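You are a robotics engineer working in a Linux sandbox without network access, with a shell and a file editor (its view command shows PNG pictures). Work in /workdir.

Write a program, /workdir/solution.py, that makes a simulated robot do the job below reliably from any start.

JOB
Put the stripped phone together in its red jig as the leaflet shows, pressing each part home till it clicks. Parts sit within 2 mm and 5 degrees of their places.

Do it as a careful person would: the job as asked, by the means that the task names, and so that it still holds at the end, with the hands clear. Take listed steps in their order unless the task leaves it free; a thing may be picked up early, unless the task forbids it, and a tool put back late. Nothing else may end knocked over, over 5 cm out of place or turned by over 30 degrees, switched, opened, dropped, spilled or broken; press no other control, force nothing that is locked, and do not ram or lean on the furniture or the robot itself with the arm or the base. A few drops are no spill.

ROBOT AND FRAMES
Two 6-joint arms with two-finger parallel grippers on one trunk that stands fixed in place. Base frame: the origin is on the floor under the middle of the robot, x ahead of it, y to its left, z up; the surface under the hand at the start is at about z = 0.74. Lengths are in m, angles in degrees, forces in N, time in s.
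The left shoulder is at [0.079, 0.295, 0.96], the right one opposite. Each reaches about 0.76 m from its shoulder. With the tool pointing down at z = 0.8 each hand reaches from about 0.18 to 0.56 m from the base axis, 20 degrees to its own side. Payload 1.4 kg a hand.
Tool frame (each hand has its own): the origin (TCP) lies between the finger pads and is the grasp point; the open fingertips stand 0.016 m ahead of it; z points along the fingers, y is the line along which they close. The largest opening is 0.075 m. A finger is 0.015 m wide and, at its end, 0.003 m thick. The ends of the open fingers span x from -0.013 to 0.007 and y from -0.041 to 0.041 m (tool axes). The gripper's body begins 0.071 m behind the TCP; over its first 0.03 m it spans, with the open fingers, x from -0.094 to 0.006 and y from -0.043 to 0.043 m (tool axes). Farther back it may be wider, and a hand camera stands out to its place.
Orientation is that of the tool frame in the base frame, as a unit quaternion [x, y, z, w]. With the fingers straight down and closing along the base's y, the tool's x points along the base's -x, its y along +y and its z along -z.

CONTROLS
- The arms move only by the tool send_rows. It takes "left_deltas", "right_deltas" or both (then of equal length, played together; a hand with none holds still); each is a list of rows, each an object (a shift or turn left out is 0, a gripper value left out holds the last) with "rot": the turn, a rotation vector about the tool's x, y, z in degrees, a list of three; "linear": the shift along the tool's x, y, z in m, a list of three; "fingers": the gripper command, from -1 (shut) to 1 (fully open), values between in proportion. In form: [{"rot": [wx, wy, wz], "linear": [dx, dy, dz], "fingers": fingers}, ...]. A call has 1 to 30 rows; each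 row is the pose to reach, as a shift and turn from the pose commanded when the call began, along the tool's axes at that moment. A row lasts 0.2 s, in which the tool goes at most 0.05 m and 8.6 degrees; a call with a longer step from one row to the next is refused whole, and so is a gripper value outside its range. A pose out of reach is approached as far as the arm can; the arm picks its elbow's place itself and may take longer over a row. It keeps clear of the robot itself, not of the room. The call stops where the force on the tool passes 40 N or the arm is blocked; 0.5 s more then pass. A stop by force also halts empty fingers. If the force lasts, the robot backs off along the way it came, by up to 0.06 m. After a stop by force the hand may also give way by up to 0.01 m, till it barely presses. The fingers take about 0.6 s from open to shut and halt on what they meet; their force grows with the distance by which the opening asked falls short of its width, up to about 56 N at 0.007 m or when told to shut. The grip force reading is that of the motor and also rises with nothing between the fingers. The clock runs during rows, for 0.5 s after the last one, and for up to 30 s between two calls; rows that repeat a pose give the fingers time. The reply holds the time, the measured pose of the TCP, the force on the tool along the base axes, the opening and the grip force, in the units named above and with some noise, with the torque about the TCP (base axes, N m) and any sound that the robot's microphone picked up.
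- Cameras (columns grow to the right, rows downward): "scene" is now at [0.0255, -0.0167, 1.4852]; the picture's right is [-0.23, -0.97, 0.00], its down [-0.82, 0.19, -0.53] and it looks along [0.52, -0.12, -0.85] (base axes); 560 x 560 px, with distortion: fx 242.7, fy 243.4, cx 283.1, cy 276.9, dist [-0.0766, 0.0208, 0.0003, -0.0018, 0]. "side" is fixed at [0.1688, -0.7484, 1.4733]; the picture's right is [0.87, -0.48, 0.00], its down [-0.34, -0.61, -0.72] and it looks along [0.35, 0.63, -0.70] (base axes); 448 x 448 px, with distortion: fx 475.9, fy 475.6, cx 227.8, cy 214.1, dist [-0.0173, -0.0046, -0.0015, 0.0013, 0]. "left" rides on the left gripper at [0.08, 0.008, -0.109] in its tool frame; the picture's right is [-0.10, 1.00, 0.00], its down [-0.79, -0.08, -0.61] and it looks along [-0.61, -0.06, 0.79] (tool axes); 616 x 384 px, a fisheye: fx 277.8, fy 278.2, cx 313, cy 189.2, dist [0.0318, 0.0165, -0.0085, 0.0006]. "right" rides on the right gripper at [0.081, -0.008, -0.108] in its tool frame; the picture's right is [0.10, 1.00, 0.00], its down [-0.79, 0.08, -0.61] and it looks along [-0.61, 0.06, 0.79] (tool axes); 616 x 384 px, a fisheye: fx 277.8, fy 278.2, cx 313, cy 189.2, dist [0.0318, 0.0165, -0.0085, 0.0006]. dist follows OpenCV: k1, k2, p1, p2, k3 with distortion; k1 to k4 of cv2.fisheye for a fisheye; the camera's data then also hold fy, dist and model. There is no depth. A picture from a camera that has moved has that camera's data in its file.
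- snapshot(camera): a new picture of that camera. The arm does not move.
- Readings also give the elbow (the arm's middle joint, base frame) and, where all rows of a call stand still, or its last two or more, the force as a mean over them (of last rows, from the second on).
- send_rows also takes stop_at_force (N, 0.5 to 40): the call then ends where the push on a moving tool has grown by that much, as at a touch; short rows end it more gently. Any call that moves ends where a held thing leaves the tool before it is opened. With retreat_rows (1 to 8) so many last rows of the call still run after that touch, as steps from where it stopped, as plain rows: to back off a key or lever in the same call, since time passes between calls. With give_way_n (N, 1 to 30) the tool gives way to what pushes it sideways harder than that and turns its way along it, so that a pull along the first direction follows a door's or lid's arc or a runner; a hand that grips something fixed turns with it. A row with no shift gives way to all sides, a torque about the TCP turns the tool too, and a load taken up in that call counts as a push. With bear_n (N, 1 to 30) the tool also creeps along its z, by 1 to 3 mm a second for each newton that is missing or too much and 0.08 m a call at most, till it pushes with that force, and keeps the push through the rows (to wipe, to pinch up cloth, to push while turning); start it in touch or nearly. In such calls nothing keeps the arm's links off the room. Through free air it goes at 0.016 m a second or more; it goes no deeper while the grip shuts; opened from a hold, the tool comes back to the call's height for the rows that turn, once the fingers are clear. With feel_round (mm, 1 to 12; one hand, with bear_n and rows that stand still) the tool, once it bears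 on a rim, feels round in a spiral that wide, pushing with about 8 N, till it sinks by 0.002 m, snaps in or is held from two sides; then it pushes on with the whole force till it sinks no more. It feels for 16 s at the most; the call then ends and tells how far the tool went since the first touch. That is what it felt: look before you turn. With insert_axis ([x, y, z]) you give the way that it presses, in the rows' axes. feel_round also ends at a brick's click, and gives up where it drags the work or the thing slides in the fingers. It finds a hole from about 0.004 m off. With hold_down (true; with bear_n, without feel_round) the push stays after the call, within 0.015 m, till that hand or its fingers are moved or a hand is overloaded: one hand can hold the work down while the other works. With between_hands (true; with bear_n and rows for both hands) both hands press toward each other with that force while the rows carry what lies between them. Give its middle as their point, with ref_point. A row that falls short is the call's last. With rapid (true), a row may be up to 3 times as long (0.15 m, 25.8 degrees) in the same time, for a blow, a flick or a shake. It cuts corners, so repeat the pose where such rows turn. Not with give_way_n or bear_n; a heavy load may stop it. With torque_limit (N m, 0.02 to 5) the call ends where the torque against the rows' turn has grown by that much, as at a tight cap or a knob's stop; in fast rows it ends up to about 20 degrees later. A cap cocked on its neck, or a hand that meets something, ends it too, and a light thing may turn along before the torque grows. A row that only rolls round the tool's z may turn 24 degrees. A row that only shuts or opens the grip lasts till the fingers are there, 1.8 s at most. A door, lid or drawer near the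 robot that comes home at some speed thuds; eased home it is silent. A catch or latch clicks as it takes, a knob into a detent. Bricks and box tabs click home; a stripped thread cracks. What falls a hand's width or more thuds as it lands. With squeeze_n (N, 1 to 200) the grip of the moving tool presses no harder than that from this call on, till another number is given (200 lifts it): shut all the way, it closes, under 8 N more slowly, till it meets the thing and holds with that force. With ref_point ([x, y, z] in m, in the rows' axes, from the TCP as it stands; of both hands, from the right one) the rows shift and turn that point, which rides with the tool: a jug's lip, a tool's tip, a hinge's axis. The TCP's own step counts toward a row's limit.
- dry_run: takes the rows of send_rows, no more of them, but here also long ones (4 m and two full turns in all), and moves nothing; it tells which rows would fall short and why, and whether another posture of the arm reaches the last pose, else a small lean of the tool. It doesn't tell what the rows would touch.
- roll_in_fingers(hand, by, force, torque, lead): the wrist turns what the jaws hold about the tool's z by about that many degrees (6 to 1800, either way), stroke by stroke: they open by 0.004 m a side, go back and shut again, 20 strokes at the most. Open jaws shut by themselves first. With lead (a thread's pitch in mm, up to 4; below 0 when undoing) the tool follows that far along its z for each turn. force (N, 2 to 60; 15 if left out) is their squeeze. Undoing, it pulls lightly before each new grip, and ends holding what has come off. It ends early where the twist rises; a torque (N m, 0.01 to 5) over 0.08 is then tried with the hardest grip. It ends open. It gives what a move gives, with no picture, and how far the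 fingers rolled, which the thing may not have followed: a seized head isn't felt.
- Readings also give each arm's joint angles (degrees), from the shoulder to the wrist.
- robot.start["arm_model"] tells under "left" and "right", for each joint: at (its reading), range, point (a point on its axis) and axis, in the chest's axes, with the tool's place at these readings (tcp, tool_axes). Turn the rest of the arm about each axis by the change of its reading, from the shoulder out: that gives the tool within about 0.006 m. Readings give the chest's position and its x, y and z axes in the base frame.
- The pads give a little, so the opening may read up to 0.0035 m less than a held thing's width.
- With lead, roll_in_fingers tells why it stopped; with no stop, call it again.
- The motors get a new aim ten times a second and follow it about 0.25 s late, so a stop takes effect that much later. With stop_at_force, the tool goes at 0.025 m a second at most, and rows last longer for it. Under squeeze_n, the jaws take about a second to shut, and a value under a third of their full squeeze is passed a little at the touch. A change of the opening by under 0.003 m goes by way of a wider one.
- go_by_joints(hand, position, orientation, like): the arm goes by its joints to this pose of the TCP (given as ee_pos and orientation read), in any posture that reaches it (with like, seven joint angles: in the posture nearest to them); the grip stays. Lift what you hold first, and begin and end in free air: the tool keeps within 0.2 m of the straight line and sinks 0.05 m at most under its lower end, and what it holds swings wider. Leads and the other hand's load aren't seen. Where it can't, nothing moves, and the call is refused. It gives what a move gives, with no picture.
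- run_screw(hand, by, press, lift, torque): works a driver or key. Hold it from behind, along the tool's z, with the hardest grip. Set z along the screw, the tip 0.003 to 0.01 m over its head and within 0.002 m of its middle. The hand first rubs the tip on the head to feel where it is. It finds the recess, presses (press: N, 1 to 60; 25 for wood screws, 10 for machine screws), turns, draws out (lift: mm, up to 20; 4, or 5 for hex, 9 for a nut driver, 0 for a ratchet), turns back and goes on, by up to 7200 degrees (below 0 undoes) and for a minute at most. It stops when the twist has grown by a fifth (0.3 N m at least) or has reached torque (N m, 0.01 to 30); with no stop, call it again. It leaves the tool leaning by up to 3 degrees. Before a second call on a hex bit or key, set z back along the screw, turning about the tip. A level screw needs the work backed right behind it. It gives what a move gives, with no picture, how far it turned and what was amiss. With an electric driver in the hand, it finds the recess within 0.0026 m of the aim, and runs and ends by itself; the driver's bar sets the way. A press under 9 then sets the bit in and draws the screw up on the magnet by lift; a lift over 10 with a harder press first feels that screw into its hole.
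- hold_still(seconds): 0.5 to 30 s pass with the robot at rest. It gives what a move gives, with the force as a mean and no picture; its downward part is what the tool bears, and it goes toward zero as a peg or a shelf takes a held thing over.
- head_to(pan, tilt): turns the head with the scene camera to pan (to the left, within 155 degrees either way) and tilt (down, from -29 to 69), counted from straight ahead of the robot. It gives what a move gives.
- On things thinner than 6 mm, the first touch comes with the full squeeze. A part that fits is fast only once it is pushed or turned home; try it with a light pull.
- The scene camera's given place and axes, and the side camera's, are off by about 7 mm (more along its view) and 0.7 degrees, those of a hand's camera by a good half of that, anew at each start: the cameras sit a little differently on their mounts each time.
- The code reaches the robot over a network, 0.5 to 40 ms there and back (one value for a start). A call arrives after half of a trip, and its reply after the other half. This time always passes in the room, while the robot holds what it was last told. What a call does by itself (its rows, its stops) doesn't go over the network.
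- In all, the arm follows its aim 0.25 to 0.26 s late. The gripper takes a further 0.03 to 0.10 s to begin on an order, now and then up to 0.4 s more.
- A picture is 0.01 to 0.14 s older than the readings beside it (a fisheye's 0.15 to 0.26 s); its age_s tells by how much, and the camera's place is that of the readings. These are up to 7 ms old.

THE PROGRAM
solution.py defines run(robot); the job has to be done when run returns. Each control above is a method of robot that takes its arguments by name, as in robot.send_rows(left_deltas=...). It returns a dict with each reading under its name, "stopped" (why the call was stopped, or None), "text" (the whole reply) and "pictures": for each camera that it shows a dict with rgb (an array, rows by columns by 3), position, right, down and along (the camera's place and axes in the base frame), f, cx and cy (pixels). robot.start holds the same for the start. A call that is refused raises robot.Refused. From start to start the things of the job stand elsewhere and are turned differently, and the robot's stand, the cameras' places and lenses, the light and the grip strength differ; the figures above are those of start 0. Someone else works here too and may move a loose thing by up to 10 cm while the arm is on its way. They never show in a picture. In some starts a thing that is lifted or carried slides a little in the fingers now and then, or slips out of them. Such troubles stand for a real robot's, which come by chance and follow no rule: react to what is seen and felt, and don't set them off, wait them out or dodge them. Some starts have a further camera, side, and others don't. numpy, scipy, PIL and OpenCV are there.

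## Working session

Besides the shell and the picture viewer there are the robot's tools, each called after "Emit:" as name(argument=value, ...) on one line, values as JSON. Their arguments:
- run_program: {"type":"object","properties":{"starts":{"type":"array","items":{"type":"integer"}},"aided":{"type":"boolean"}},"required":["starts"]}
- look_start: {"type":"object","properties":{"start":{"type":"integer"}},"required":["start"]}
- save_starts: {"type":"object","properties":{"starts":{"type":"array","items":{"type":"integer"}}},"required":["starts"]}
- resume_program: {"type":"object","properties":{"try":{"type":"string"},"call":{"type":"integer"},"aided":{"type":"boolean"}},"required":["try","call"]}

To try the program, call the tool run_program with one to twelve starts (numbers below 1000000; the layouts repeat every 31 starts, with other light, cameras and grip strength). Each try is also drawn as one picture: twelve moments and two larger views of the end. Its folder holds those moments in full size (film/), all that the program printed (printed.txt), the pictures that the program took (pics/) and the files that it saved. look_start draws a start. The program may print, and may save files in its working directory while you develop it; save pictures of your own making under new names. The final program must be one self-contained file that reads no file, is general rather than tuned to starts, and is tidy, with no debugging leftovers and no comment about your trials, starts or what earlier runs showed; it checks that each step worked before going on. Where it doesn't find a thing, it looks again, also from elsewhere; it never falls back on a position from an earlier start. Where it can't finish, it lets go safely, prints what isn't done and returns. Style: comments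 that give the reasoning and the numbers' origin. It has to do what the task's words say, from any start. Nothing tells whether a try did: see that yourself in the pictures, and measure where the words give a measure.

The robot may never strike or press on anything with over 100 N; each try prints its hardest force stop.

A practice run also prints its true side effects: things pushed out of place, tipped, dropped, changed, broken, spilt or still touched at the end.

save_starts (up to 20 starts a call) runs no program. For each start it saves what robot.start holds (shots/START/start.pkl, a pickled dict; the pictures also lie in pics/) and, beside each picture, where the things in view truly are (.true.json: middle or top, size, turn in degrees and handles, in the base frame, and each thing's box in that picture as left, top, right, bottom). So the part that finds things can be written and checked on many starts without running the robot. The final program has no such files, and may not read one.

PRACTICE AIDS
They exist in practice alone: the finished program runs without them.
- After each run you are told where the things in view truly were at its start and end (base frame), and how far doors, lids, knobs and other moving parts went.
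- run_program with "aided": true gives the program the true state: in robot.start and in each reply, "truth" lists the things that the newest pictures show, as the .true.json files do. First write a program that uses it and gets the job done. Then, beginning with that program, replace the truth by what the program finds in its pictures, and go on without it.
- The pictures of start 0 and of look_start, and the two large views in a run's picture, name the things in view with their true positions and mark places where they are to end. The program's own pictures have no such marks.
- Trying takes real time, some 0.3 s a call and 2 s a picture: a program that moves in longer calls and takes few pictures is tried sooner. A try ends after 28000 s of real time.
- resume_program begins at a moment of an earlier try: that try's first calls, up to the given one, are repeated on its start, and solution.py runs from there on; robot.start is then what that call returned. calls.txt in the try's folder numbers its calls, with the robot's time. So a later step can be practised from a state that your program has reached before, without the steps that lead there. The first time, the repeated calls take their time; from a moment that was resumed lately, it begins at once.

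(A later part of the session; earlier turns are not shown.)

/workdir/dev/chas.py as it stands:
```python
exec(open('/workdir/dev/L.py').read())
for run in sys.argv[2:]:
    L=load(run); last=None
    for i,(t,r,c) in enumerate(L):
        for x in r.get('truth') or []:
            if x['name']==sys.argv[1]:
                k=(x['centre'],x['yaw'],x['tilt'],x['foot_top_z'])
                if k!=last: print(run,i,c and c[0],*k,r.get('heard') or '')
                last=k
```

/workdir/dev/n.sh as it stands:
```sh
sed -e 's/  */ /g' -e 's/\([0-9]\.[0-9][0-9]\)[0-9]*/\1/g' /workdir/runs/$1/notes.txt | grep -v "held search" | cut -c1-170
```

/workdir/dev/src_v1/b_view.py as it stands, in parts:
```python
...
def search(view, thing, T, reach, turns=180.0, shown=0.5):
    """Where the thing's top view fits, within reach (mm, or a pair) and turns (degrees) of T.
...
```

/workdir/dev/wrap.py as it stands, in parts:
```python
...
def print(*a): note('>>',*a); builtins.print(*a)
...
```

```bash
cd /workdir; export OMP_NUM_THREADS=1 OPENBLAS_NUM_THREADS=1; sh dev/n.sh 037_start110 | sed -n '404,421p;444,452p;474,505p' | grep -v "^ look\|^ locate" | cut -c1-130; for p in "silver inner frame" "grey back panel" "twin lens bezel"; do echo $p; python3 dev/chas.py "$p" 037_start110 | awk '$2>355' | tail -9 | cut -d' ' -f2-; done; grep -h "HOME" runs/037*/notes.txt runs/02[56]*/notes.txt | grep "z \[\(10. 1[78]\|17\|18\|19\|20\)" | sed 's/TRUTH.*tilt/tilt/' | sort | uniq -c
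```

```text
 touch [-0.61 -1.46 -2.1 ] [-2.2 -0.9 1.7] lean 0
 press 4 [-1.17 -1.95 -2.98] [-4.6 -0.6 3.5]
 press 6 [-1.39 -2.04 -3.63] [-1.9 -0.7 6.3]
 press 9 [-1. -1.89 -4.84] [2.4 0.6 9.8]
 [360 send_rows] ['heard: snap']
 press 13 [-2.66 -1.53 -6.49] [-2.1 -1.4 12.9]
 [361 send_rows] ['heard: pop']
 fit [-0.17 -0.05 0.09] 12.0 tilt [0. 0.4] TRUTH [ 0. -1. -1.] tilt 0 z [12. 18.]
 lies [-0.03 -0.53 -1.42]
 touch [-0.9 -0.29 -2.23] [-0.4 0.1 2.6] lean 0
 press 4 [-0.92 -0.3 -2.93] [2.4 0.2 5.2]
 [368 send_rows] ['heard: snap']
 press 6 [-0.65 -0.61 -3.88] [3.8 0.8 8. ]
 HOME? ['snap', 'pop', 'snap'] TRUTH [ 0. -1. -1.] tilt 1 z [10. 18.]
 miss [-0.24 -0.26 4.38 -0.02 0.08 -0.05] [-0.9 -1.9 2.3] TRUTH [0. 0. 0.] tilt 0 z [20. 23.]
 opened [-0.36 0.17 3.66 0.06 0.16 -0.08]
 fit [ 0.59 -0.5 -0.2 ] 18.5 tilt [0. 0.77] TRUTH [ 0. -1. 0.] tilt 1 z [18. 22.]
 lies [ 0.35 -0.76 -0.25]
 [398 send_rows] ['heard: snap']
 touch [-1.34 0.93 -2.19] [2.7 2. 3.8] lean 3
 HOME? ['snap'] TRUTH [ 0. -1. 0.] tilt 1 z [17. 20.]
 miss [ 0.06 0.4 6.82 0.18 0.17 -0.02] [ 0.5 -1. 0.9] 
 miss [ 0.72 -1.27 2.94 -0.06 -0.3 0.04] [-2.7 -0.9 0.8] 
 miss [-0.25 -0.23 4.16 0.05 0.17 -0.02] [1.4 1. 1.3] 
 in hand [ 0.08 1.1 0.25 -0.06 -0.02 0.32] 29.0
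 miss [-0.34 -0.07 2.95 0.03 0.27 -0.01] [3.1 0.4 1.2] TRUTH [-1. -0.2 0. ] tilt 1 z [20. 22.]
 [421 send_rows] ['heard: pop']
 opened [-0.95 -0. 1.92 0.15 0.51 -0.1 ]
 fit [1.24 0.84 0.6 ] 19.5 tilt [0. 0.16] TRUTH [ 0. -0.2 1. ] tilt 0 z [21. 23.]
 lies [0.9 0.77 0.6 ]
 [426 send_rows] ['heard: snap']
 touch [-1.36 -0.59 -1.73] [-0.8 -0.2 3.4] lean 3
 HOME? ['pop', 'snap'] TRUTH [ 0. -0.2 1. ] tilt 0 z [20. 22.]
 mend back panel
 fit [-0.04 -0.25 -0.07] 18.5 tilt [0. 0.15] TRUTH [0. 0. 0.] tilt 0 z [18. 20.]
 touch [ 0.55 0.68 -0.61] [2.1 1.7 4.1] lean 3
 press 4 [-0.01 1.27 -1.28] [-0.2 -0.8 4.4]
 press 6 [-0.33 1.56 -2.39] [-1.9 -0.4 8.2]
 press 9 [-1.32 1.59 -3.74] [-2.1 -1. 9.4]
 press 13 [-1.82 2.25 -4.9 ] [ 0.4 0.2 13.5]
 mend lens bezel
 fit [1.11 0.04 0.96] 19.5 tilt [0. 0.05] TRUTH [ 0. -1.2 1. ] tilt 0 z [20. 22.]
 touch [0.43 0.04 0.21] [-1.9 -1.4 2.8] lean 3
 press 4 [ 0.41 -0.25 -0.38] [-0.6 -0.7 5.8]
 press 6 [ 0.42 0.05 -1.28] [4.5 1. 7.2]
 ===== [] 445 1089.9 12
silver inner frame
422 send_rows [0.578, -0.14, 0.755] -91.0 0 [0.752, 0.758] 
426 send_rows [0.578, -0.14, 0.754] -91.0 1 [0.75, 0.759] snap
427 send_rows [0.578, -0.14, 0.755] -91.0 0 [0.752, 0.758] 
432 send_rows [0.578, -0.14, 0.754] -91.0 1 [0.75, 0.758] 
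436 send_rows [0.577, -0.14, 0.754] -91.0 1 [0.75, 0.758] 
437 send_rows [0.578, -0.14, 0.755] -91.0 0 [0.752, 0.758] 
442 send_rows [0.578, -0.14, 0.754] -91.0 1 [0.75, 0.758] 
444 send_rows [0.578, -0.14, 0.754] -91.0 0 [0.75, 0.757] 
445 send_rows [0.578, -0.14, 0.754] -90.0 0 [0.75, 0.757] 
grey back panel
427 send_rows [0.578, -0.14, 0.759] -90.0 0 [0.758, 0.76] 
432 send_rows [0.578, -0.14, 0.759] -90.0 1 [0.757, 0.76] 
434 send_rows [0.578, -0.14, 0.758] -90.0 1 [0.757, 0.76] 
435 send_rows [0.577, -0.14, 0.758] -90.0 1 [0.757, 0.76] 
437 send_rows [0.578, -0.14, 0.759] -90.0 0 [0.758, 0.76] 
441 send_rows [0.578, -0.14, 0.759] -90.0 0 [0.758, 0.761] 
442 send_rows [0.578, -0.14, 0.759] -89.0 1 [0.757, 0.761] 
444 send_rows [0.578, -0.14, 0.758] -89.0 0 [0.756, 0.76] 
445 send_rows [0.578, -0.14, 0.758] -89.0 0 [0.757, 0.759] 
twin lens bezel
432 send_rows [0.559, -0.092, 0.76] -89.0 1 [0.758, 0.761] 
433 send_rows [0.559, -0.092, 0.76] -89.0 1 [0.759, 0.761] 
434 send_rows [0.559, -0.092, 0.76] -89.0 1 [0.758, 0.761] 
435 send_rows [0.559, -0.092, 0.759] -89.0 1 [0.758, 0.761] 
437 send_rows [0.559, -0.092, 0.761] -89.0 0 [0.76, 0.762] 
442 send_rows [0.559, -0.092, 0.76] -88.0 1 [0.758, 0.761] 
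443 send_rows [0.559, -0.092, 0.759] -88.0 1 [0.758, 0.761] 
444 send_rows [0.559, -0.092, 0.759] -88.0 0 [0.758, 0.76] 
445 send_rows [0.559, -0.092, 0.76] -88.0 0 [0.759, 0.761] 
      1    HOME? ['pop', 'snap'] tilt 0 z [20. 22.]
      2    HOME? ['snap', 'pop', 'snap'] tilt 0 z [10. 17.]
      1    HOME? ['snap', 'pop', 'snap'] tilt 0 z [19. 21.]
      1    HOME? ['snap', 'pop', 'snap'] tilt 1 z [10. 18.]
      1    HOME? ['snap', 'snap'] tilt 0 z [17. 19.]
     49    HOME? ['snap'] tilt 0 z [10. 17.]
     22    HOME? ['snap'] tilt 0 z [17. 19.]
     21    HOME? ['snap'] tilt 0 z [19. 21.]
      1    HOME? ['snap'] tilt 1 z [17. 20.]
      1    HOME? ['snap'] tilt 2 z [17. 21.]
      1    HOME? ['snap'] tilt 2 z [19. 21.]
      3    HOME? [] tilt 0 z [17. 19.]
```

```bash
cd /workdir; cat > dev/presses.py <<'E'
import glob,re,sys
for f in sorted(sum([glob.glob(f'/workdir/runs/{p}*/notes.txt') for p in sys.argv[2:]],[])):
    on=False; out=[]
    for l in open(f):
        if '=====' in l: on=sys.argv[1] in l
        if not on: continue
        l=re.sub(r'\s+',' ',re.sub(r'(\d\.\d)\d+',r'\1',l.strip()))
        if l.startswith('fit') and 'TRUTH' in l: t=l.split('TRUTH')[1].split('tilt')[0]
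        if l.startswith('lies'): out.append('| '+l[5:]+' T'+t)
        if l.startswith('touch'): out.append('2')
        if l.startswith('press'): out.append(l.split()[1])
        if 'heard' in l: out.append(re.search(r'heard: (\w+)',l).group(1))
        if l.startswith('HOME') and 'TRUTH' in l: out.append('=>'+l.split('TRUTH')[1])
    if out and len(out)<30: print(f.split('/')[-2].replace('start',''),' '.join(out)[:230])
E
python3 dev/presses.py frame 025 026 037
```

```text
025_0 | [-0.5 0.3 -0.6] T [ 0. 0. -1.]  2 4 snap 6 pop | [ 0.0 0.5 -0.7 ] T [ 1. 0. -1.]  2 4 6 snap 9 => [ 0. 0. -1.] tilt 0 z [10. 17.]
025_12 | [ 0.5 -0.5 0.1] T [ 1. -1. 0.]  2 snap 4 => [0. 0. 0.] tilt 0 z [10. 17.]
025_14 | [ 3.9 0.3 -0.1] T [6. 0. 0.]  | [ 6.1 -0.4 0. ] T [7. 0. 0.]  | [ 4.3 -0.1 -0.1] T [10. 0. 0.]  | [6.5 0.1 0.0] T [7. 0. 0.]  | [ 5.4 -0.2 0.1] T [5. 0. 0.] 
025_19 | [ 0.4 -0.4 0.0] T [1. 0. 0.]  2 snap 4 => [0. 0. 0.] tilt 0 z [10. 17.]
025_2 | [0.4 0.0 0.0] T [0. 0. 0.]  2 snap 4 => [0. 0. 0.] tilt 0 z [10. 17.]
025_25 | [ 0.7 -0.5 0.0] T [ 1. -1. 0.]  2 snap 4 => [0. 0. 0.] tilt 0 z [10. 17.]
025_28 | [ 0.2 0.3 -0.2] T [0. 0. 0.]  2 snap 4 => [0. 0. 0.] tilt 0 z [10. 17.]
025_4 | [ 7.5 -0.3 -0.1] T [8. 0. 0.]  | [-5.6 -2.1 -7.5] T [-6. -2. -7.]  | [ 0.0 0.1 -0.0] T [0. 0. 0.]  2 snap 4 => [0. 0. 0.] tilt 0 z [10. 17.]
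025_9 | [ 0.6 2. -0.2 ] T [1. 0. 0.]  2 snap 4 => [ 0. -1. 0.] tilt 2 z [10. 19.]
026_33 | [-0.0 -0.1 0.2] T [0. 0. 0.]  2 snap 4 => [0. 0. 0.] tilt 0 z [10. 17.]
026_38 | [ 0.4 -0.2 -0.0] T [0. 0. 0.]  2 snap 4 => [0. 0. 0.] tilt 0 z [10. 17.]
026_40 | [ 0.1 -0.4 -0.1] T [ 0. -1. 0.]  2 4 snap 6 => [0. 0. 0.] tilt 0 z [10. 17.]
026_43 | [-0.6 -0.2 0.2] T [0. 0. 0.]  2 snap 4 => [0. 0. 0.] tilt 0 z [10. 17.]
026_46 | [ 0.5 0.3 -0.3] T [0. 0. 0.]  2 snap 4 => [0. 0. 0.] tilt 0 z [10. 17.]
026_56 | [ 0.4 0.2 -0.5 ] T [0. 0. 0.]  2 4 6 9 13 | [ 0.7 0.4 -0.6] T [ 0. 0. -1.]  2 snap 4 => [0. 0. 0.] tilt 0 z [10. 17.]
026_58 | [ 1.1 -0.1 0.1] T [1. 0. 0.]  2 snap 4 => [0. 0. 0.] tilt 0 z [10. 17.]
026_61 | [0.6 0.3 0.3] T [0. 0. 0.]  2 snap 4 => [0. 0. 0.] tilt 0 z [10. 17.]
037_110 | [ 0.1 -0.4 -1.5] T [ 0. -1. -1.]  2 4 6 9 snap 13 pop | [-0.0 -0.5 -1.4] T [ 0. -1. -1.]  2 4 snap 6 => [ 0. -1. -1.] tilt 1 z [10. 18.]
037_64 | [-0.5 -0.3 0.1] T [0. 0. 0.]  2 snap 4 => [0. 0. 0.] tilt 0 z [10. 17.]
037_76 | [ 0.7 -0.5 -0.8] T [ 0. -1. -1.]  2 4 6 9 snap 13 => [ 0. 0. -1.] tilt 0 z [10. 17.]
037_82 | [ 0.5 -0.3 0.1] T [1. 0. 0.]  2 snap 4 => [0. 0. 0.] tilt 0 z [10. 17.]
037_83 | [ 0.2 -0.5 0.6] T [ 0. -1. 1.]  snap 2 => [0. 0. 0.] tilt 0 z [10. 17.]
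037_84 | [-0.6 -0.1 -0.1] T [0. 0. 0.]  2 snap 4 => [0. 0. 0.] tilt 0 z [10. 17.]
037_85 | [ 0.0 -0.2 0.3] T [0. 0. 0.]  2 snap 4 => [0. 0. 0.] tilt 0 z [10. 17.]
037_87 | [ 0.3 -0.3 -0.3] T [0. 0. 0.]  2 snap 4 => [0. 0. 0.] tilt 0 z [10. 17.]
037_88 | [-0.3 0.0 1.4] T [0. 0. 1.]  2 4 6 9 snap 13 pop | [ 0.1 -0.3 0.6 ] T [0. 0. 1.]  snap 2 => [0. 0. 1.] tilt 0 z [10. 17.]
037_91 | [-0.8 -0.1 0.0] T [0. 0. 0.]  2 snap 4 => [0. 0. 0.] tilt 0 z [10. 17.]
```

```bash
cd /workdir; ls; ls src dev; wc -l src/*; cat src/h_job.py
```

```text
dev
ds
ds2
ds3
pics
runs
shots
solution.py
src
start0
tr.py
dev:
D.py
L.py
b1.py
b2.py
base0.py
base1.py
bias.py
body.py
chas.py
crop.py
dropres.py
drops.py
ds.py
dump3.py
dump4.py
dump5.py
e1.py
e10.py
e11.py
e12.py
e13.py
e14.py
e2.py
e3.py
e4.py
e5.py
e6.py
e7.py
e8.py
e9.py
ed.py
endtruth.py
f1.py
f2.py
fin.py
fin2.py
final.py
final_v1.py
g1.py
g2.py
h1.py
h3.py
h4.py
h5.py
h6.py
h7.py
h8.py
j1.py
j2.py
jump.py
jump2.py
k2.py
kin.py
kinfit.py
lag.py
lay.py
load.py
mk.sh
mont.py
n.sh
o1.py
outl.py
p1.py
p2.py
p3.py
p4.py
p5.py
p6.py
p7.py
p8.py
p9.py
plan.py
plan2.py
presses.py
r1.py
reach.py
rp.py
s1.py
scores.py
sec.sh
show.py
slip2.py
slips.py
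src_v1
state.py
states
t1.py
t2.py
t3.py
tips.py
u1.py
u10.py
u11.py
u12.py
u13.py
u14.py
u15.py
u16.py
u17.py
u2.py
u3.py
u4.py
u5.py
u6.py
u7.py
u8.py
u9.py
ups.py
ups.sh
v1.py
v10.py
v11.py
v12.py
v13.py
v2.py
v3.py
v4.py
v5.py
v6.py
v7.py
v8.py
v9.py
vis.py
wrap.py

src:
a_geo.py
b_view.py
c_fingers.py
d_things.py
e_plate.py
f_arm.py
g_hand.py
h_job.py
  102 src/a_geo.py
  277 src/b_view.py
   56 src/c_fingers.py
  164 src/d_things.py
   79 src/e_plate.py
  154 src/f_arm.py
  235 src/g_hand.py
  853 src/h_job.py
 1920 total
# ---------------------------------------------------------------- the job

# Where a hand is out of the head camera's view, and where it is out of the other hand's way.
ASIDE = {"left": pose(upright(45), (215, 480, 950)), "right": pose(upright(-45), (215, -480, 950))}
WAITING = {"left": pose(upright(0), (330, 330, 835)), "right": pose(upright(0), (330, -330, 835))}
CARRY = 40.0                    # the tips' height on the way: twice that of the tallest part on its post
SQUEEZE = 20.0                  # just over a third of the full squeeze, below which the jaws overshoot
BACKWARD, FORWARD = -38, 66     # the leans at which the gripper's body nears the bench, and the wrist its stop


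def level(T, z):
    return flat(T[0, 3], T[1, 3], z, yaw_of(T))


def is_level(T):
    return T[2, 2] > np.cos(DEG)


def offset(P, S):
    """How far P lies from S along the axes of S, and how far it is turned."""
    return unstep(inv(S) @ P)[[0, 1, 5]]


def gap(plate, T, points):
    """How far the nearest of the points lies outside the plate at T; below 0 if inside."""
    return (abs(carry(inv(T), points)[..., :2]) - plate.size / 2).max(-1).min()


def rim(thing, T):
    return carry(T, along_edges(at_height(outline(*thing.size), 0), 12))


def rest_of(part):
    return LARGE if part in LARGE_PARTS else SMALL


def faces_up(grip, lean):
    """How far the top of an upset part points upward once the hand has taken on this lean."""
    return (upright(0, lean) @ (inv(grip.tool) @ grip.part.attitude)[:3, :3])[2, 2]


class Places(UserDict):
    """Poses that are kept relative to the fixed jig, since the reckoning's frame shifts as it learns."""

    def __init__(self, reckoning):
        super().__init__()
        self.reckoning = reckoning

    def __setitem__(self, thing, T):
        self.data[thing] = inv(self.reckoning.place(JIG.name)) @ T

    def __getitem__(self, thing):
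        T = self.data[thing]
        return self.reckoning.place(JIG.name) @ T


class Job:
    def __init__(self, robot):
        self.robot, self.reckoning, self.sounds = robot, Reckoning(), []
        self.left, self.right = self.hands = [Hand(robot, name, self.reckoning, self.sounds) for name in FOOT]
        self.beside = {SMALL: self.left, LARGE: self.right, JIG: self.right}
        self.lies = Places(self.reckoning)      # where the parts lie that have left their posts
        self.borrowed = Places(self.reckoning)  # where the rests stood before they were pulled nearer
        self.shape = {}         # whether a part lies right way up, on its back or on an edge
        self.fitted = []
        self.heard = 0          # how many of the sounds came before the present part was taken up
        self.laid_with = {}     # the grip with which each part was laid in
        self.higher = {}        # by how much each part is gripped higher, to keep off the rim of its pocket
        self.misses = []        # the parts and headings of the grips that have failed
        self.not_at = []        # the parts and places at which they were looked for in vain
        self.dropped = None     # a part that has fallen and is yet to be looked for
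        self.trail = []         # where the present part has been, or seemed to be, since it was last taken up
        self.silent = {}        # how often each part has been pressed in vain since it last fell

    # ------------------------------------------------------------ what is where

    def place(self, plate):
        return self.reckoning.place(plate.name)

    def seat(self, part):
        return self.place(JIG) @ part.seat

    def where(self, part):
        return self.lies.get(part, self.place(rest_of(part)) @ part.slot)

    def clicks(self):
        """How many parts are home, going by the sounds."""
        return self.sounds.count("snap") - self.sounds.count("pop")

    def snapped(self):
        return self.sounds[self.heard:][-1:] == ["snap"]

    def ground(self, points, but):
        """The height of whatever stands at each of these points, leaving out one part."""
        blocks = [(p.size, self.place(p), p.top) for p in (JIG, SMALL, LARGE)]
        blocks.append((PANEL.size, self.place(JIG), CHASSIS))
        for p in ORDER:
            blocks += [(p.post.size, self.place(rest_of(p)) @ post, 0) for post in p.posts]
            if p != but and not (p is FRAME and p in self.fitted):
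                blocks.append((p.size, self.where(p), p.top))
        z = np.full(len(points), TABLE)
        for size, T, top in blocks:
            xy = (points[:, :2] - T[:2, 3]) @ np.linalg.inv(T[:2, :2]).T
            z = np.where((abs(xy) < size / 2).all(1), np.maximum(z, xy @ T[2, :2] + T[2, 3] + top), z)
        return z

    def settled(self, part, T):
        """The pose in which the part comes to lie if it is let go at T: with its middle as low as can be."""
        for P in (shifted(self.seat(part), z=PROUD), self.place(rest_of(part)) @ part.slot):
            if norm((T - P)[:2, 3]) < 5:
                return level(T, P[2, 3])
        xy = grid(part.size - 3, 2.5)
        z = self.ground(carry(level(T, 0), at_height(xy, 0)), part)
        # Slopes have a price, so that it stays level unless it overhangs by more than 2.5 mm.
        *both_ways, middle = linprog([2.5] * 4 + [1], -np.c_[xy, -xy, np.ones(len(xy))], -z).x
        a, b = np.subtract(both_ways[:2], both_ways[2:])
        if np.hypot(a, b) > 0.7:
            # From so steep a lean it slides off.
            return level(T, z.min())
        return level(T, middle) @ step([0, 0, 0, np.arctan(b) / DEG, -np.arctan(a) / DEG, 0])

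    def blocked(self, grip, room=10):
        """How high over the part's underside the fingers, opened with so much room, meet something."""
        points = [(x, side * (grip.width / 2 + y), z) for z, near, far, thick in np.linspace(*TIP, 5)
                  for x in np.linspace(near, far, 5) for y in np.linspace(2, room / 2 + thick, 3) for side in (-1, 1)]
        points = carry(grip.at(self.where(grip.part)), points)
        return (self.ground(points, grip.part) - points[:, 2]).max()

    def too_low(self, T, part):
        """By how much the bulk of a far leaning hand at T comes too low."""
        points = carry(T, BULK)
        return (self.ground(points, part) - points[:, 2]).max() + 3

    def as_now(self, plate):
        """The plate without the parts that have left it."""
        left = [p for p in ORDER if rest_of(p) is plate and (p not in self.lies or self.on_post(p))]
        return plate if plate is JIG else rest(plate.name, plate.size, left)

    def overview(self, plates):
        """Finds plates with the head camera, with the arms out of its way."""
        for hand in self.hands:
            hand.reset(ASIDE[hand.name])
        for pan in (None, 0, -25, 25):
            if pan is not None:
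                self.robot.head_to(pan=pan, tilt=55)
            view = View(self.robot.snapshot(camera="scene")["pictures"]["scene"])
            bench = inv(view.told) @ flat(500, -150, TABLE)
            colour, free = view.from_above(bench, 170, 5)
            view.grey = np.median(colour[free], 0)
            for plate in list(plates):
                if plate.name in self.reckoning.slot:
                    T, score = next(search(view, self.as_now(plate), inv(view.told) @ self.place(plate), 220, 40))
                else:
                    T, score = next(search(view, plate, bench, 450))
                note("overview", plate.name, (view.told @ T)[:2, 3], yaw_of(view.told @ T), score)
                if score > 0.34:
                    self.reckoning.put(plate.name, view.told @ T, (12, 2))
                    plates = [p for p in plates if p is not plate]
            if not plates:
                return
        raise Setback(f"the {plates[0].name} isn't to be seen")

    def approach(self, plate):
        """Takes a closer look at a plate that the head camera has found to within 30 mm."""
        hand = self.beside[plate]
        self.use(hand)
        hand.arrive(self.over(hand, self.place(plate)[:3, 3], 110), 110, opening=75)
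        view = hand.look()
        # From afar, a plate's ends are hard to tell apart.
        T = inv(hand.camera()) @ self.place(plate)
        found = [next(search(view, self.as_now(plate), T @ flat(0, 0, 0, yaw), 55, 10)) for yaw in (0, 90, 180, 270)]
        best = np.argmax([score for _, score in found])
        note("turns", plate.name, np.array([score for _, score in found]), offset(found[best][0], T))
        if best:
            self.reckoning.put(plate.name, self.place(plate) @ flat(0, 0, 0, 90 * best), (12, 2))
        hand.sight(view, plate, found[best][0])
        hand.arrive(self.over(hand, self.place(plate)[:3, 3], 60), 60)
        if plate not in self.look(hand).plates:
            raise Setback(f"the {plate.name} isn't where it seemed")

    def survey(self):
        """Finds the plates, and lets each arm learn its errors from them."""
        self.reckoning.forget()
        self.overview([JIG, SMALL, LARGE])
        for plate, hand in self.beside.items():
            self.approach(plate)
            if plate is not LARGE:
                # Between the jig and the small rest, both arms see both.
                hand.arrive(self.over(hand, (self.place(JIG) + self.place(SMALL))[:3, 3] / 2, 90), 60)
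                self.look(hand)

    def find_again(self, plate):
        """Looks for a rest from afar and from close by; says whether it has been moved."""
        before = self.place(plate)
        self.overview([plate])
        self.approach(plate)
        return abs(offset(self.place(plate), before)).max() > 12

    def over(self, hand, point, height, side=0):
        """A pose from which the hand's camera sees a point well: as far out as the arm allows.

        With a side given, 1 or -1, the wrist may roll that way, which takes the camera 170 mm farther.
        """
        foot = FOOT[hand.name][:2]
        out = point[:2] - foot
        heading = np.arctan2(out[1], out[0]) / DEG
        if side and norm(out) > 440:
            R = upright(heading + 90 * side)
            return tip_at(R, np.r_[foot + out * min(1, 485 / norm(out)) - 30 * R[:2, 0], TABLE + height])
        far = np.clip(norm(out) + 30, 280, 440)
        R = upright(heading, np.clip((norm(out) - far) / 8, 0, 20))
        return tip_at(R, np.r_[foot + out / norm(out) * far, TABLE + height])

    def look(self, hand, view=None):
        """A picture from the hand; the plates in it tell where the hand truly is."""
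        view, tip = view or hand.look(), hand.tip()
        near = sorted((JIG, SMALL, LARGE), key=lambda p: gap(p, self.place(p), tip))
        view.plates = [p for p in near if gap(p, self.place(p), tip) < 70 + tip[2] - TABLE and hand.sight(view, p)]
        note("look", self.robot.n, hand.name, [p.name for p in view.plates], "innov", hand.tip() - tip)
        return view

    def matches(self, camera, view, part, P, reach, turns):
        """Where the part matches the picture near P, and how well; the best first."""
        for T, score in search(view, part, inv(camera) @ P, reach, turns):
            T, eye = camera @ T, camera[:3, 3]
            for _ in range(2):
                # The height that it is taken to lie at shifts it along the line of sight.
                top, rise = carry(T, (0, 0, part.top)), self.settled(part, T)[2, 3] - T[2, 3]
                T = shifted(T, *(top - eye) * rise / (top[2] - eye[2]))
            yield self.settled(part, T), score

    def locate(self, hand, view, part, half):
        """Finds the part near where it is thought to lie."""
        camera, before = hand.camera(), self.where(part)
        P, score = next(self.matches(camera, view, part, before, half, 10 + half / 2))
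        note("locate", part.name, round(score, 2), offset(P, before))
        # The farther from its expected place, the better the match has to be.
        if score < np.interp(norm(offset(P, before)[:2]), (3, 10), (0.18, 0.3)):
            # A part that leans on something may match only from afar. If it was found here again, it is here.
            if score > 0.08 and self.doubts(part, before):
                return before
            raise Lost(f"the {part.name} isn't there")
        spread = [2, 2, 0.1, 0.2, 0.2, 4] if is_level(P) else [3, 3, 2, 5, 5, 5]
        T = P if part.upset else camera @ fit_faces(view, part.faces, part.paints, inv(camera) @ P, spread)[0]
        self.lies[part] = level(T, P[2, 3]) if is_level(P) else T
        note("   fit", offset(self.lies[part], before), round(self.lies[part][2, 3] - TABLE, 1), "tilt", np.arccos([P[2, 2] - 1e-9, T[2, 2] - 1e-9]) / DEG, tr(self.robot, part, self))
        return self.lies[part]

    def doubts(self, part, P):
        """How often the part, lying so, has been looked for in vain at P."""
        return sum(p is part and norm((P - T)[:2, 3]) < 6 for p, T in self.not_at)

    def hide_others(self, camera, view, part):
        """Leaves out of a picture what might be mistaken for the part, or for its edges."""
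        for other in ORDER:
            if other != part and (other not in self.fitted or other.radius < 15):
                view.hide(carry(inv(camera) @ self.where(other), np.vstack(other.faces)), 1)
            if part.radius < 15 and other.radius < 15:
                post = inv(camera) @ self.place(SMALL) @ other.slot
                view.hide(carry(post, at_height(outline(*other.post.size), REST - POSTS, -2)), 1)
        walls = [(p.size, self.place(p), 0, p.top) for p in (JIG, SMALL, LARGE)]
        if part not in (FRAME, PANEL):
            walls.append((PANEL.size, self.place(JIG), JIG.top, CHASSIS))
        for size, T, low, high in walls:
            for k in range(4):
                view.hide(carry(inv(camera) @ T, at_height(outline(*size)[[k - 1, k]], low, high)), 1)
< truncated lines 423-714 >
...grip.part.name}'s seat is out of reach")

    def inspect(self, grip):
        """A picture of the part at its seat, from the stance in which it is pressed."""
        point = carry(self.seat(grip.part), (0, 0, grip.part.height + 10))
        self.right.arrive(tip_at(self.stance(grip), point), CHASSIS + 10, opening=min(75, grip.width + 12))
        return self.look(self.right)

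    def press(self, grip):
        """Presses on the part with the shut fingertips, harder and harder, till something clicks."""
        hand, part, heard = self.right, grip.part, len(self.sounds)
        top = part.top if part.radius > 10 else part.height
        T = tip_at(self.stance(grip), carry(self.where(part) @ part.push, (0, 0, top)))
        hand.arrive(shifted(T, z=11), opening=0)
        if part.push[0, 3]:
            self.look(hand)
        hand.arrive(T, press=2)
        note("touch", (hand.tool() - T)[:3, 3], hand.force, "lean", round(np.arccos(-T[2, 2]) / DEG))
        # A part that lies right goes in with 2 to 4 N, a large one with up to 9 N.
        for last, force in ((2, 4), (4, 6), (6, 9), (9, 13))[:2 if part.radius < 20 else 4]:
            if "snap" in self.sounds[heard:]:
                break
            hand.send([hand.q + hand.lag + hand.load((0, 0, -f)) for f in np.linspace(last, force, 3)[1:]])
            note("press", force, (hand.tool() - T)[:3, 3], hand.force)
        hand.send(hand.rise(20))

    def pull(self, plate, target):
        """Slides a rest over the bench by a free post."""
        hand, post, slot = self.beside[plate], HANDLE[plate].post, HANDLE[plate].slot
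        grip = self.choose(hand, post, "xy", [T @ slot for T in (self.place(plate), target)])
        if grip is None:
            raise Setback(f"the {plate.name} is out of reach")
        self.use(hand)
        hand.arrive(grip.at(self.place(plate) @ slot, 16), CARRY, opening=grip.width + 20)
        self.reckoning.loosen(plate.name)
        if plate not in self.look(hand).plates:
            self.find_again(plate)
            return
        start = self.place(plate)
        hand.arrive(grip.at(start @ slot, -5))
        hand.grip(0, 7, squeeze_n=40)
        note("handle", grip, hand.opening)
        if abs(hand.opening - grip.width) < 4:
            hold, way = inv(start) @ hand.tool(), unstep(inv(start) @ target)
            path = [hand.joints(start @ step(t * way) @ hold) for t in np.linspace(0, 1, int(norm(way) / 5) + 3)]
            lead = hand.STICK * np.clip(np.gradient(path, axis=0) / 0.15, -1, 1)
            try:
                hand.send(list(path + 0.6 * lead + hand.load((0, 0, -2))) + path[-1:])
            finally:
                self.reckoning.put(plate.name, hand.tool() @ inv(hold), (8, 3))
            note("pulled", offset(self.place(plate), target), hand.force, hand.opening)
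        hand.grip(grip.width + 16, 3)
        hand.arrive(grip.at(self.place(plate) @ slot, 40))
        self.look(hand)
        note("rest at", offset(self.place(plate), target))

    def find_phone(self):
        """Where the phone lies, going by its grey rim on the red jig."""
        hand = self.right
        self.use(hand)
        hand.arrive(self.over(hand, self.place(JIG)[:3, 3], 60, 1), 60, opening=75)
        view = self.look(hand)
        T, prior = inv(hand.camera()) @ self.place(JIG), np.diag(np.square([10, 10, 0.3, 0.5, 0.5, 8]))
        fits = [fit_plate(view, PHONE, T, prior, T @ flat(x, y, 0)) for x, y in product((0, -12, 12), repeat=2)]
        note("phone", [f and f[2] for f in fits])
        return level(hand.camera() @ max(filter(None, fits), key=lambda fit: fit[2], default=[T])[0], TABLE)

    def reseat_phone(self, part):
        """If the phone rides on the jig's rails, lifts it back, together with the part that lies loose on it."""
        hand = self.right
        for _ in range(4):
            P, jig = self.find_phone(), self.place(JIG)
            # In its place it seems up to 0.7 mm off.
            if norm(rim(PHONE, P) - rim(PHONE, jig), axis=1).max() < 1.2:
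                return
            # The rails leave 20 mm free at each end.
            grip = max((Grip(PHONE, *how) for how in product((0, 180), (0, -8, -16), (57, -57))),
                       key=lambda grip: min(leeway(inverse("right", grip.at(P, 30))), 12))
            hand.arrive(grip.at(P, 30), CARRY, opening=75)
            hand.arrive(grip.at(P, JIG.top), press=2)
            hand.grip(grip.width - 5, 7, press=2, squeeze_n=SQUEEZE)
            note("phone grip", grip, hand.opening)
            if hand.squeezes() and abs(hand.opening - grip.width) < 3:
                for k in range(5):
                    hand.arrive(grip.at(jig, JIG.top + 5))
                    if norm((hand.tool() - grip.at(jig))[:2, 3]) < 0.7 + 0.1 * k:
                        break
                self.lies[part] = jig @ inv(P) @ self.where(part)
            hand.grip(75, 3)

    def too_far(self, part, P, spare):
        """Whether the part at P could be taken only with a nearly straight arm, which is unsteady."""
        if part in LARGE_PARTS:
            return not self.seating_grip(part, P, least=spare)
        return min(norm(P[:2, 3] - foot[:2]) for foot in FOOT.values()) > 555

    def bring_nearer(self, part):
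        """Pulls the part's rest just so far that all that is left on it is well within reach, if it can."""
        plate = rest_of(part)
        start, foot = self.place(plate), FOOT[self.beside[plate].name]
        left = [p for p in self.to_do() if rest_of(p) is plate]

        def will_do(T):
            swept = np.vstack([rim(plate, start @ step(t * unstep(inv(start) @ T))) for t in (0.25, 0.5, 1)])
            clear = min(15, gap(JIG, self.place(JIG), rim(plate, start)))
            return (max(norm((T @ p.slot)[:2, 3] - foot[:2]) for p in left) < 505
                    and gap(JIG, self.place(JIG), swept) >= clear
                    and gap(plate, T, rim(JIG, self.place(JIG))) > 0)
        for x, y, yaw in sorted(product(range(0, -241, -10), range(-60, 61, 20), (0, -10, 10, -20, 20)), key=norm):
            T = shifted(start, x, y) @ flat(0, 0, 0, yaw)
            if will_do(T) and not self.too_far(part, T @ part.slot, 16):
                note("pull by", x, y, yaw)
                self.borrowed.setdefault(plate, start)
                self.lies.pop(part, None)
                self.pull(plate, T)
                return True
        return False

    # ------------------------------------------------------------ the steps

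    def take_to_seat(self, part):
        """Brings the part one stage nearer to its seat."""
        P = self.where(part)
        if (self.on_post(part) and HANDLE[rest_of(part)] in self.fitted and self.too_far(part, P, 8)
                and self.bring_nearer(part)):
            return

        def as_usual(grip):
            # The small parts are taken flush with the tips, as only level ground allows.
            if part in self.laid_with and norm((P - self.seat(part))[:2, 3]) < 5:
                return True
            height = self.blocked(grip)
            return height < 1 and (height > -1 or part in LARGE_PARTS and self.on_post(part))
        grip = is_level(P) and not part.upset and self.seating_grip(part, P, fit=as_usual)
        note("stage", part.name, P[:3, 3], yaw_of(P), grip)
        if grip:
            if self.pick(self.right, grip):
                self.lay_in()
            return
        hand, grip, least = self.turning_grip(part, P) or self.any_grip(part, P)
        note("relay", hand.name, grip)
        if self.pick(hand, grip, least):
            lean = max(BACKWARD, FORWARD, key=lambda lean: faces_up(grip, lean))
            if part.upset and faces_up(grip, lean) > 0.1:
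                self.tip_over(hand, lean)
            else:
                self.set_down(hand)

    def turning_grip(self, part, P):
        """A grip that leans so far back that an upset part can be turned past its edge; None if there is no room."""
        for grip in (Grip(part, heading, BACKWARD) for heading in (0, 180, 90, -90) if part.upset):
            if (grip.width < 65 and faces_up(grip, FORWARD) > 0.1 and self.blocked(grip) < 1
                    and self.too_low(grip.at(P), part) < 0 and leeway(inverse("right", grip.at(P))) > 5):
                return self.right, grip, 0

    def any_grip(self, part, P):
        """A hand and a grip with which the part can be taken at all, and the least leeway that they have."""
        hands = sorted(self.hands, key=lambda hand: norm(FOOT[hand.name] - P[:3, 3]))
        across = "x" if part.on_edge else "y" if part.size[0] > 70 else "xy"
        for most, least, hand in product((1, 2.5, 5, 30), (0, -25), hands):
            grip = self.choose(hand, part, across, [P], least, lambda grip: self.blocked(grip) < most)
            if grip:
                return hand, grip, least
        raise Lost(f"the {part.name} is out of reach")

    def lies_right(self, grip, within):
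        """Whether the part lies near enough to its seat to be pressed. A click doesn't straighten it."""
        part = grip.part
        miss = offset(self.locate(self.right, self.inspect(grip), part, 8), self.seat(part))
        note("lies", miss)
        return norm(miss[:2]) < within and abs(miss[2]) < min(3.6, 2 / part.radius / DEG)

    def press_home(self, part):
        """Presses the part, if it lies at its seat, till it clicks; says whether it has."""
        if part.upset or part not in self.laid_with or norm(offset(self.where(part), self.seat(part))[:2]) > 8:
            return False
        for first in (True, False):
            if self.snapped():
                break
            # A gentle press does no harm, so the first is tried even if the part seems rather far off.
            if not self.lies_right(self.laid_with[part], 2.6 if first or "snap" in self.sounds[self.heard:] else 1.4):
                return False
            self.press(self.laid_with[part])
            if part in self.silent and first:
                self.silent[part] += 1
        note("HOME?", self.sounds[self.heard:], tr(self.robot, part, self))
        return "snap" in self.sounds[self.heard:]

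    def mend(self):
        """A pop tells that a part has come out, but not which: those on top are pressed again."""
        last = self.fitted[-1]
        on_top = [p for i, p in enumerate(self.fitted)
                  if all(gap(q, q.seat, (p.seat @ p.push)[:3, 3]) > 0 for q in self.fitted[i + 1:])]
        for part in sorted(on_top, key=lambda p: (p is last, gap(last, last.seat, rim(p, p.seat)))):
            if self.clicks() >= len(self.fitted):
                return
            note("mend", part.name)
            grip = self.laid_with[part]
            if norm(offset(self.locate(self.right, self.inspect(grip), part, 8), self.seat(part))[:2]) > 4:
                self.fitted.remove(part)
                return
            self.lies[part] = self.seat(part)
            self.press(grip)

    def recover(self):
        """After a setback: whatever is still held is laid down, and the hands go clear."""
        # A stop sets the commanded poses of both hands to where they stand.
        self.left.stopped = self.right.stopped = self.left.stopped or self.right.stopped
        for hand in self.hands:
            if hand.held and not self.holds(hand) and not self.snapped():
                self.dropped = hand.held[0].part
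                self.trail = list(np.linspace(self.where(self.dropped)[:2, 3], hand.tip()[:2], 30))
            if hand.held and (self.snapped() or not self.holds(hand)):
                self.let_go(hand, 10)
            if hand.stopped:
                hand.start_afresh()
            if hand.held:
                part = hand.held[0].part.right_way_up
                self.set_down(hand)
                self.hunt(part)
        if self.dropped:
            part, self.dropped = self.dropped.right_way_up, None
            self.shape[part], self.silent[part] = part, 0
            self.hunt(part)

    def fit(self, part):
        """Takes the part a stage farther; says whether it is home."""
        shape = self.shape.get(part, part)
        try:
            if not self.press_home(shape):
                # Some parts look the same from both sides. One that has fallen and won't click is on its back.
                if self.silent.get(part, 0) >= (2 if part.upsets else 4) and not shape.upset:
                    shape = self.shape[part] = part.on_back
                # The frame and the panel hide the phone's rim.
                if part in self.laid_with and part is not FRAME and FRAME not in self.fitted:
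                    self.reseat_phone(part)
                self.take_to_seat(shape)
                return False
        except Lost:
            self.not_at.append((shape, self.where(part)))
            self.hunt(part)
            raise
        self.lies[part], self.trail = self.seat(part), []
        self.silent.pop(part, None)
        self.fitted = [p for p in ORDER if p is part or p in self.fitted]
        return True

    def put_back(self, plate):
        if abs(offset(self.place(plate), self.borrowed[plate])).max() < 20:
            return True
        self.pull(plate, self.borrowed[plate])
        return False

    def leave(self):
        for hand in self.hands:
            self.park(hand)

    def attempt(self, tries, action, *things):
        """Repeats an action as long as it meets a setback or says False; says whether it got through."""
        for _ in range(tries):
            try:
                self.recover()
                if action(*things) is not False:
                    return True
            except (Setback, self.robot.Refused, np.linalg.LinAlgError) as trouble:
                print(f"Setback: {trouble}.")
        return False

    def to_do(self):
        return [part for part in ORDER if part not in self.fitted]

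    def assemble(self):
        # Each part covers or holds earlier ones, so work ends at the first that won't go in.
        for _ in range(len(ORDER) + 5):
            self.heard = len(self.sounds)
            note("=====", [p.name for p in self.to_do()[:1]], self.robot.n, self.robot.last["clock"], self.clicks())
            if not self.to_do() or not self.attempt(30, self.fit, self.to_do()[0]):
                return
            self.attempt(2, self.mend)


def run(robot):
    job = Job(robot)
    if job.attempt(3, job.survey):
        job.assemble()
    for plate in job.borrowed:
        if not job.attempt(5, job.put_back, plate):
            print(f"Not done: the {plate.name} isn't back in its place.")
    if not job.attempt(3, job.leave):
        print("Not done: the hands aren't clear.")
    if job.to_do():
        print("Not fitted:", ", ".join(part.name for part in job.to_do()))
    elif job.clicks() < len(ORDER):
        print("Not sure: a part popped out and wasn't heard to go home again.")
    else:
        print("All parts have clicked home.")
```

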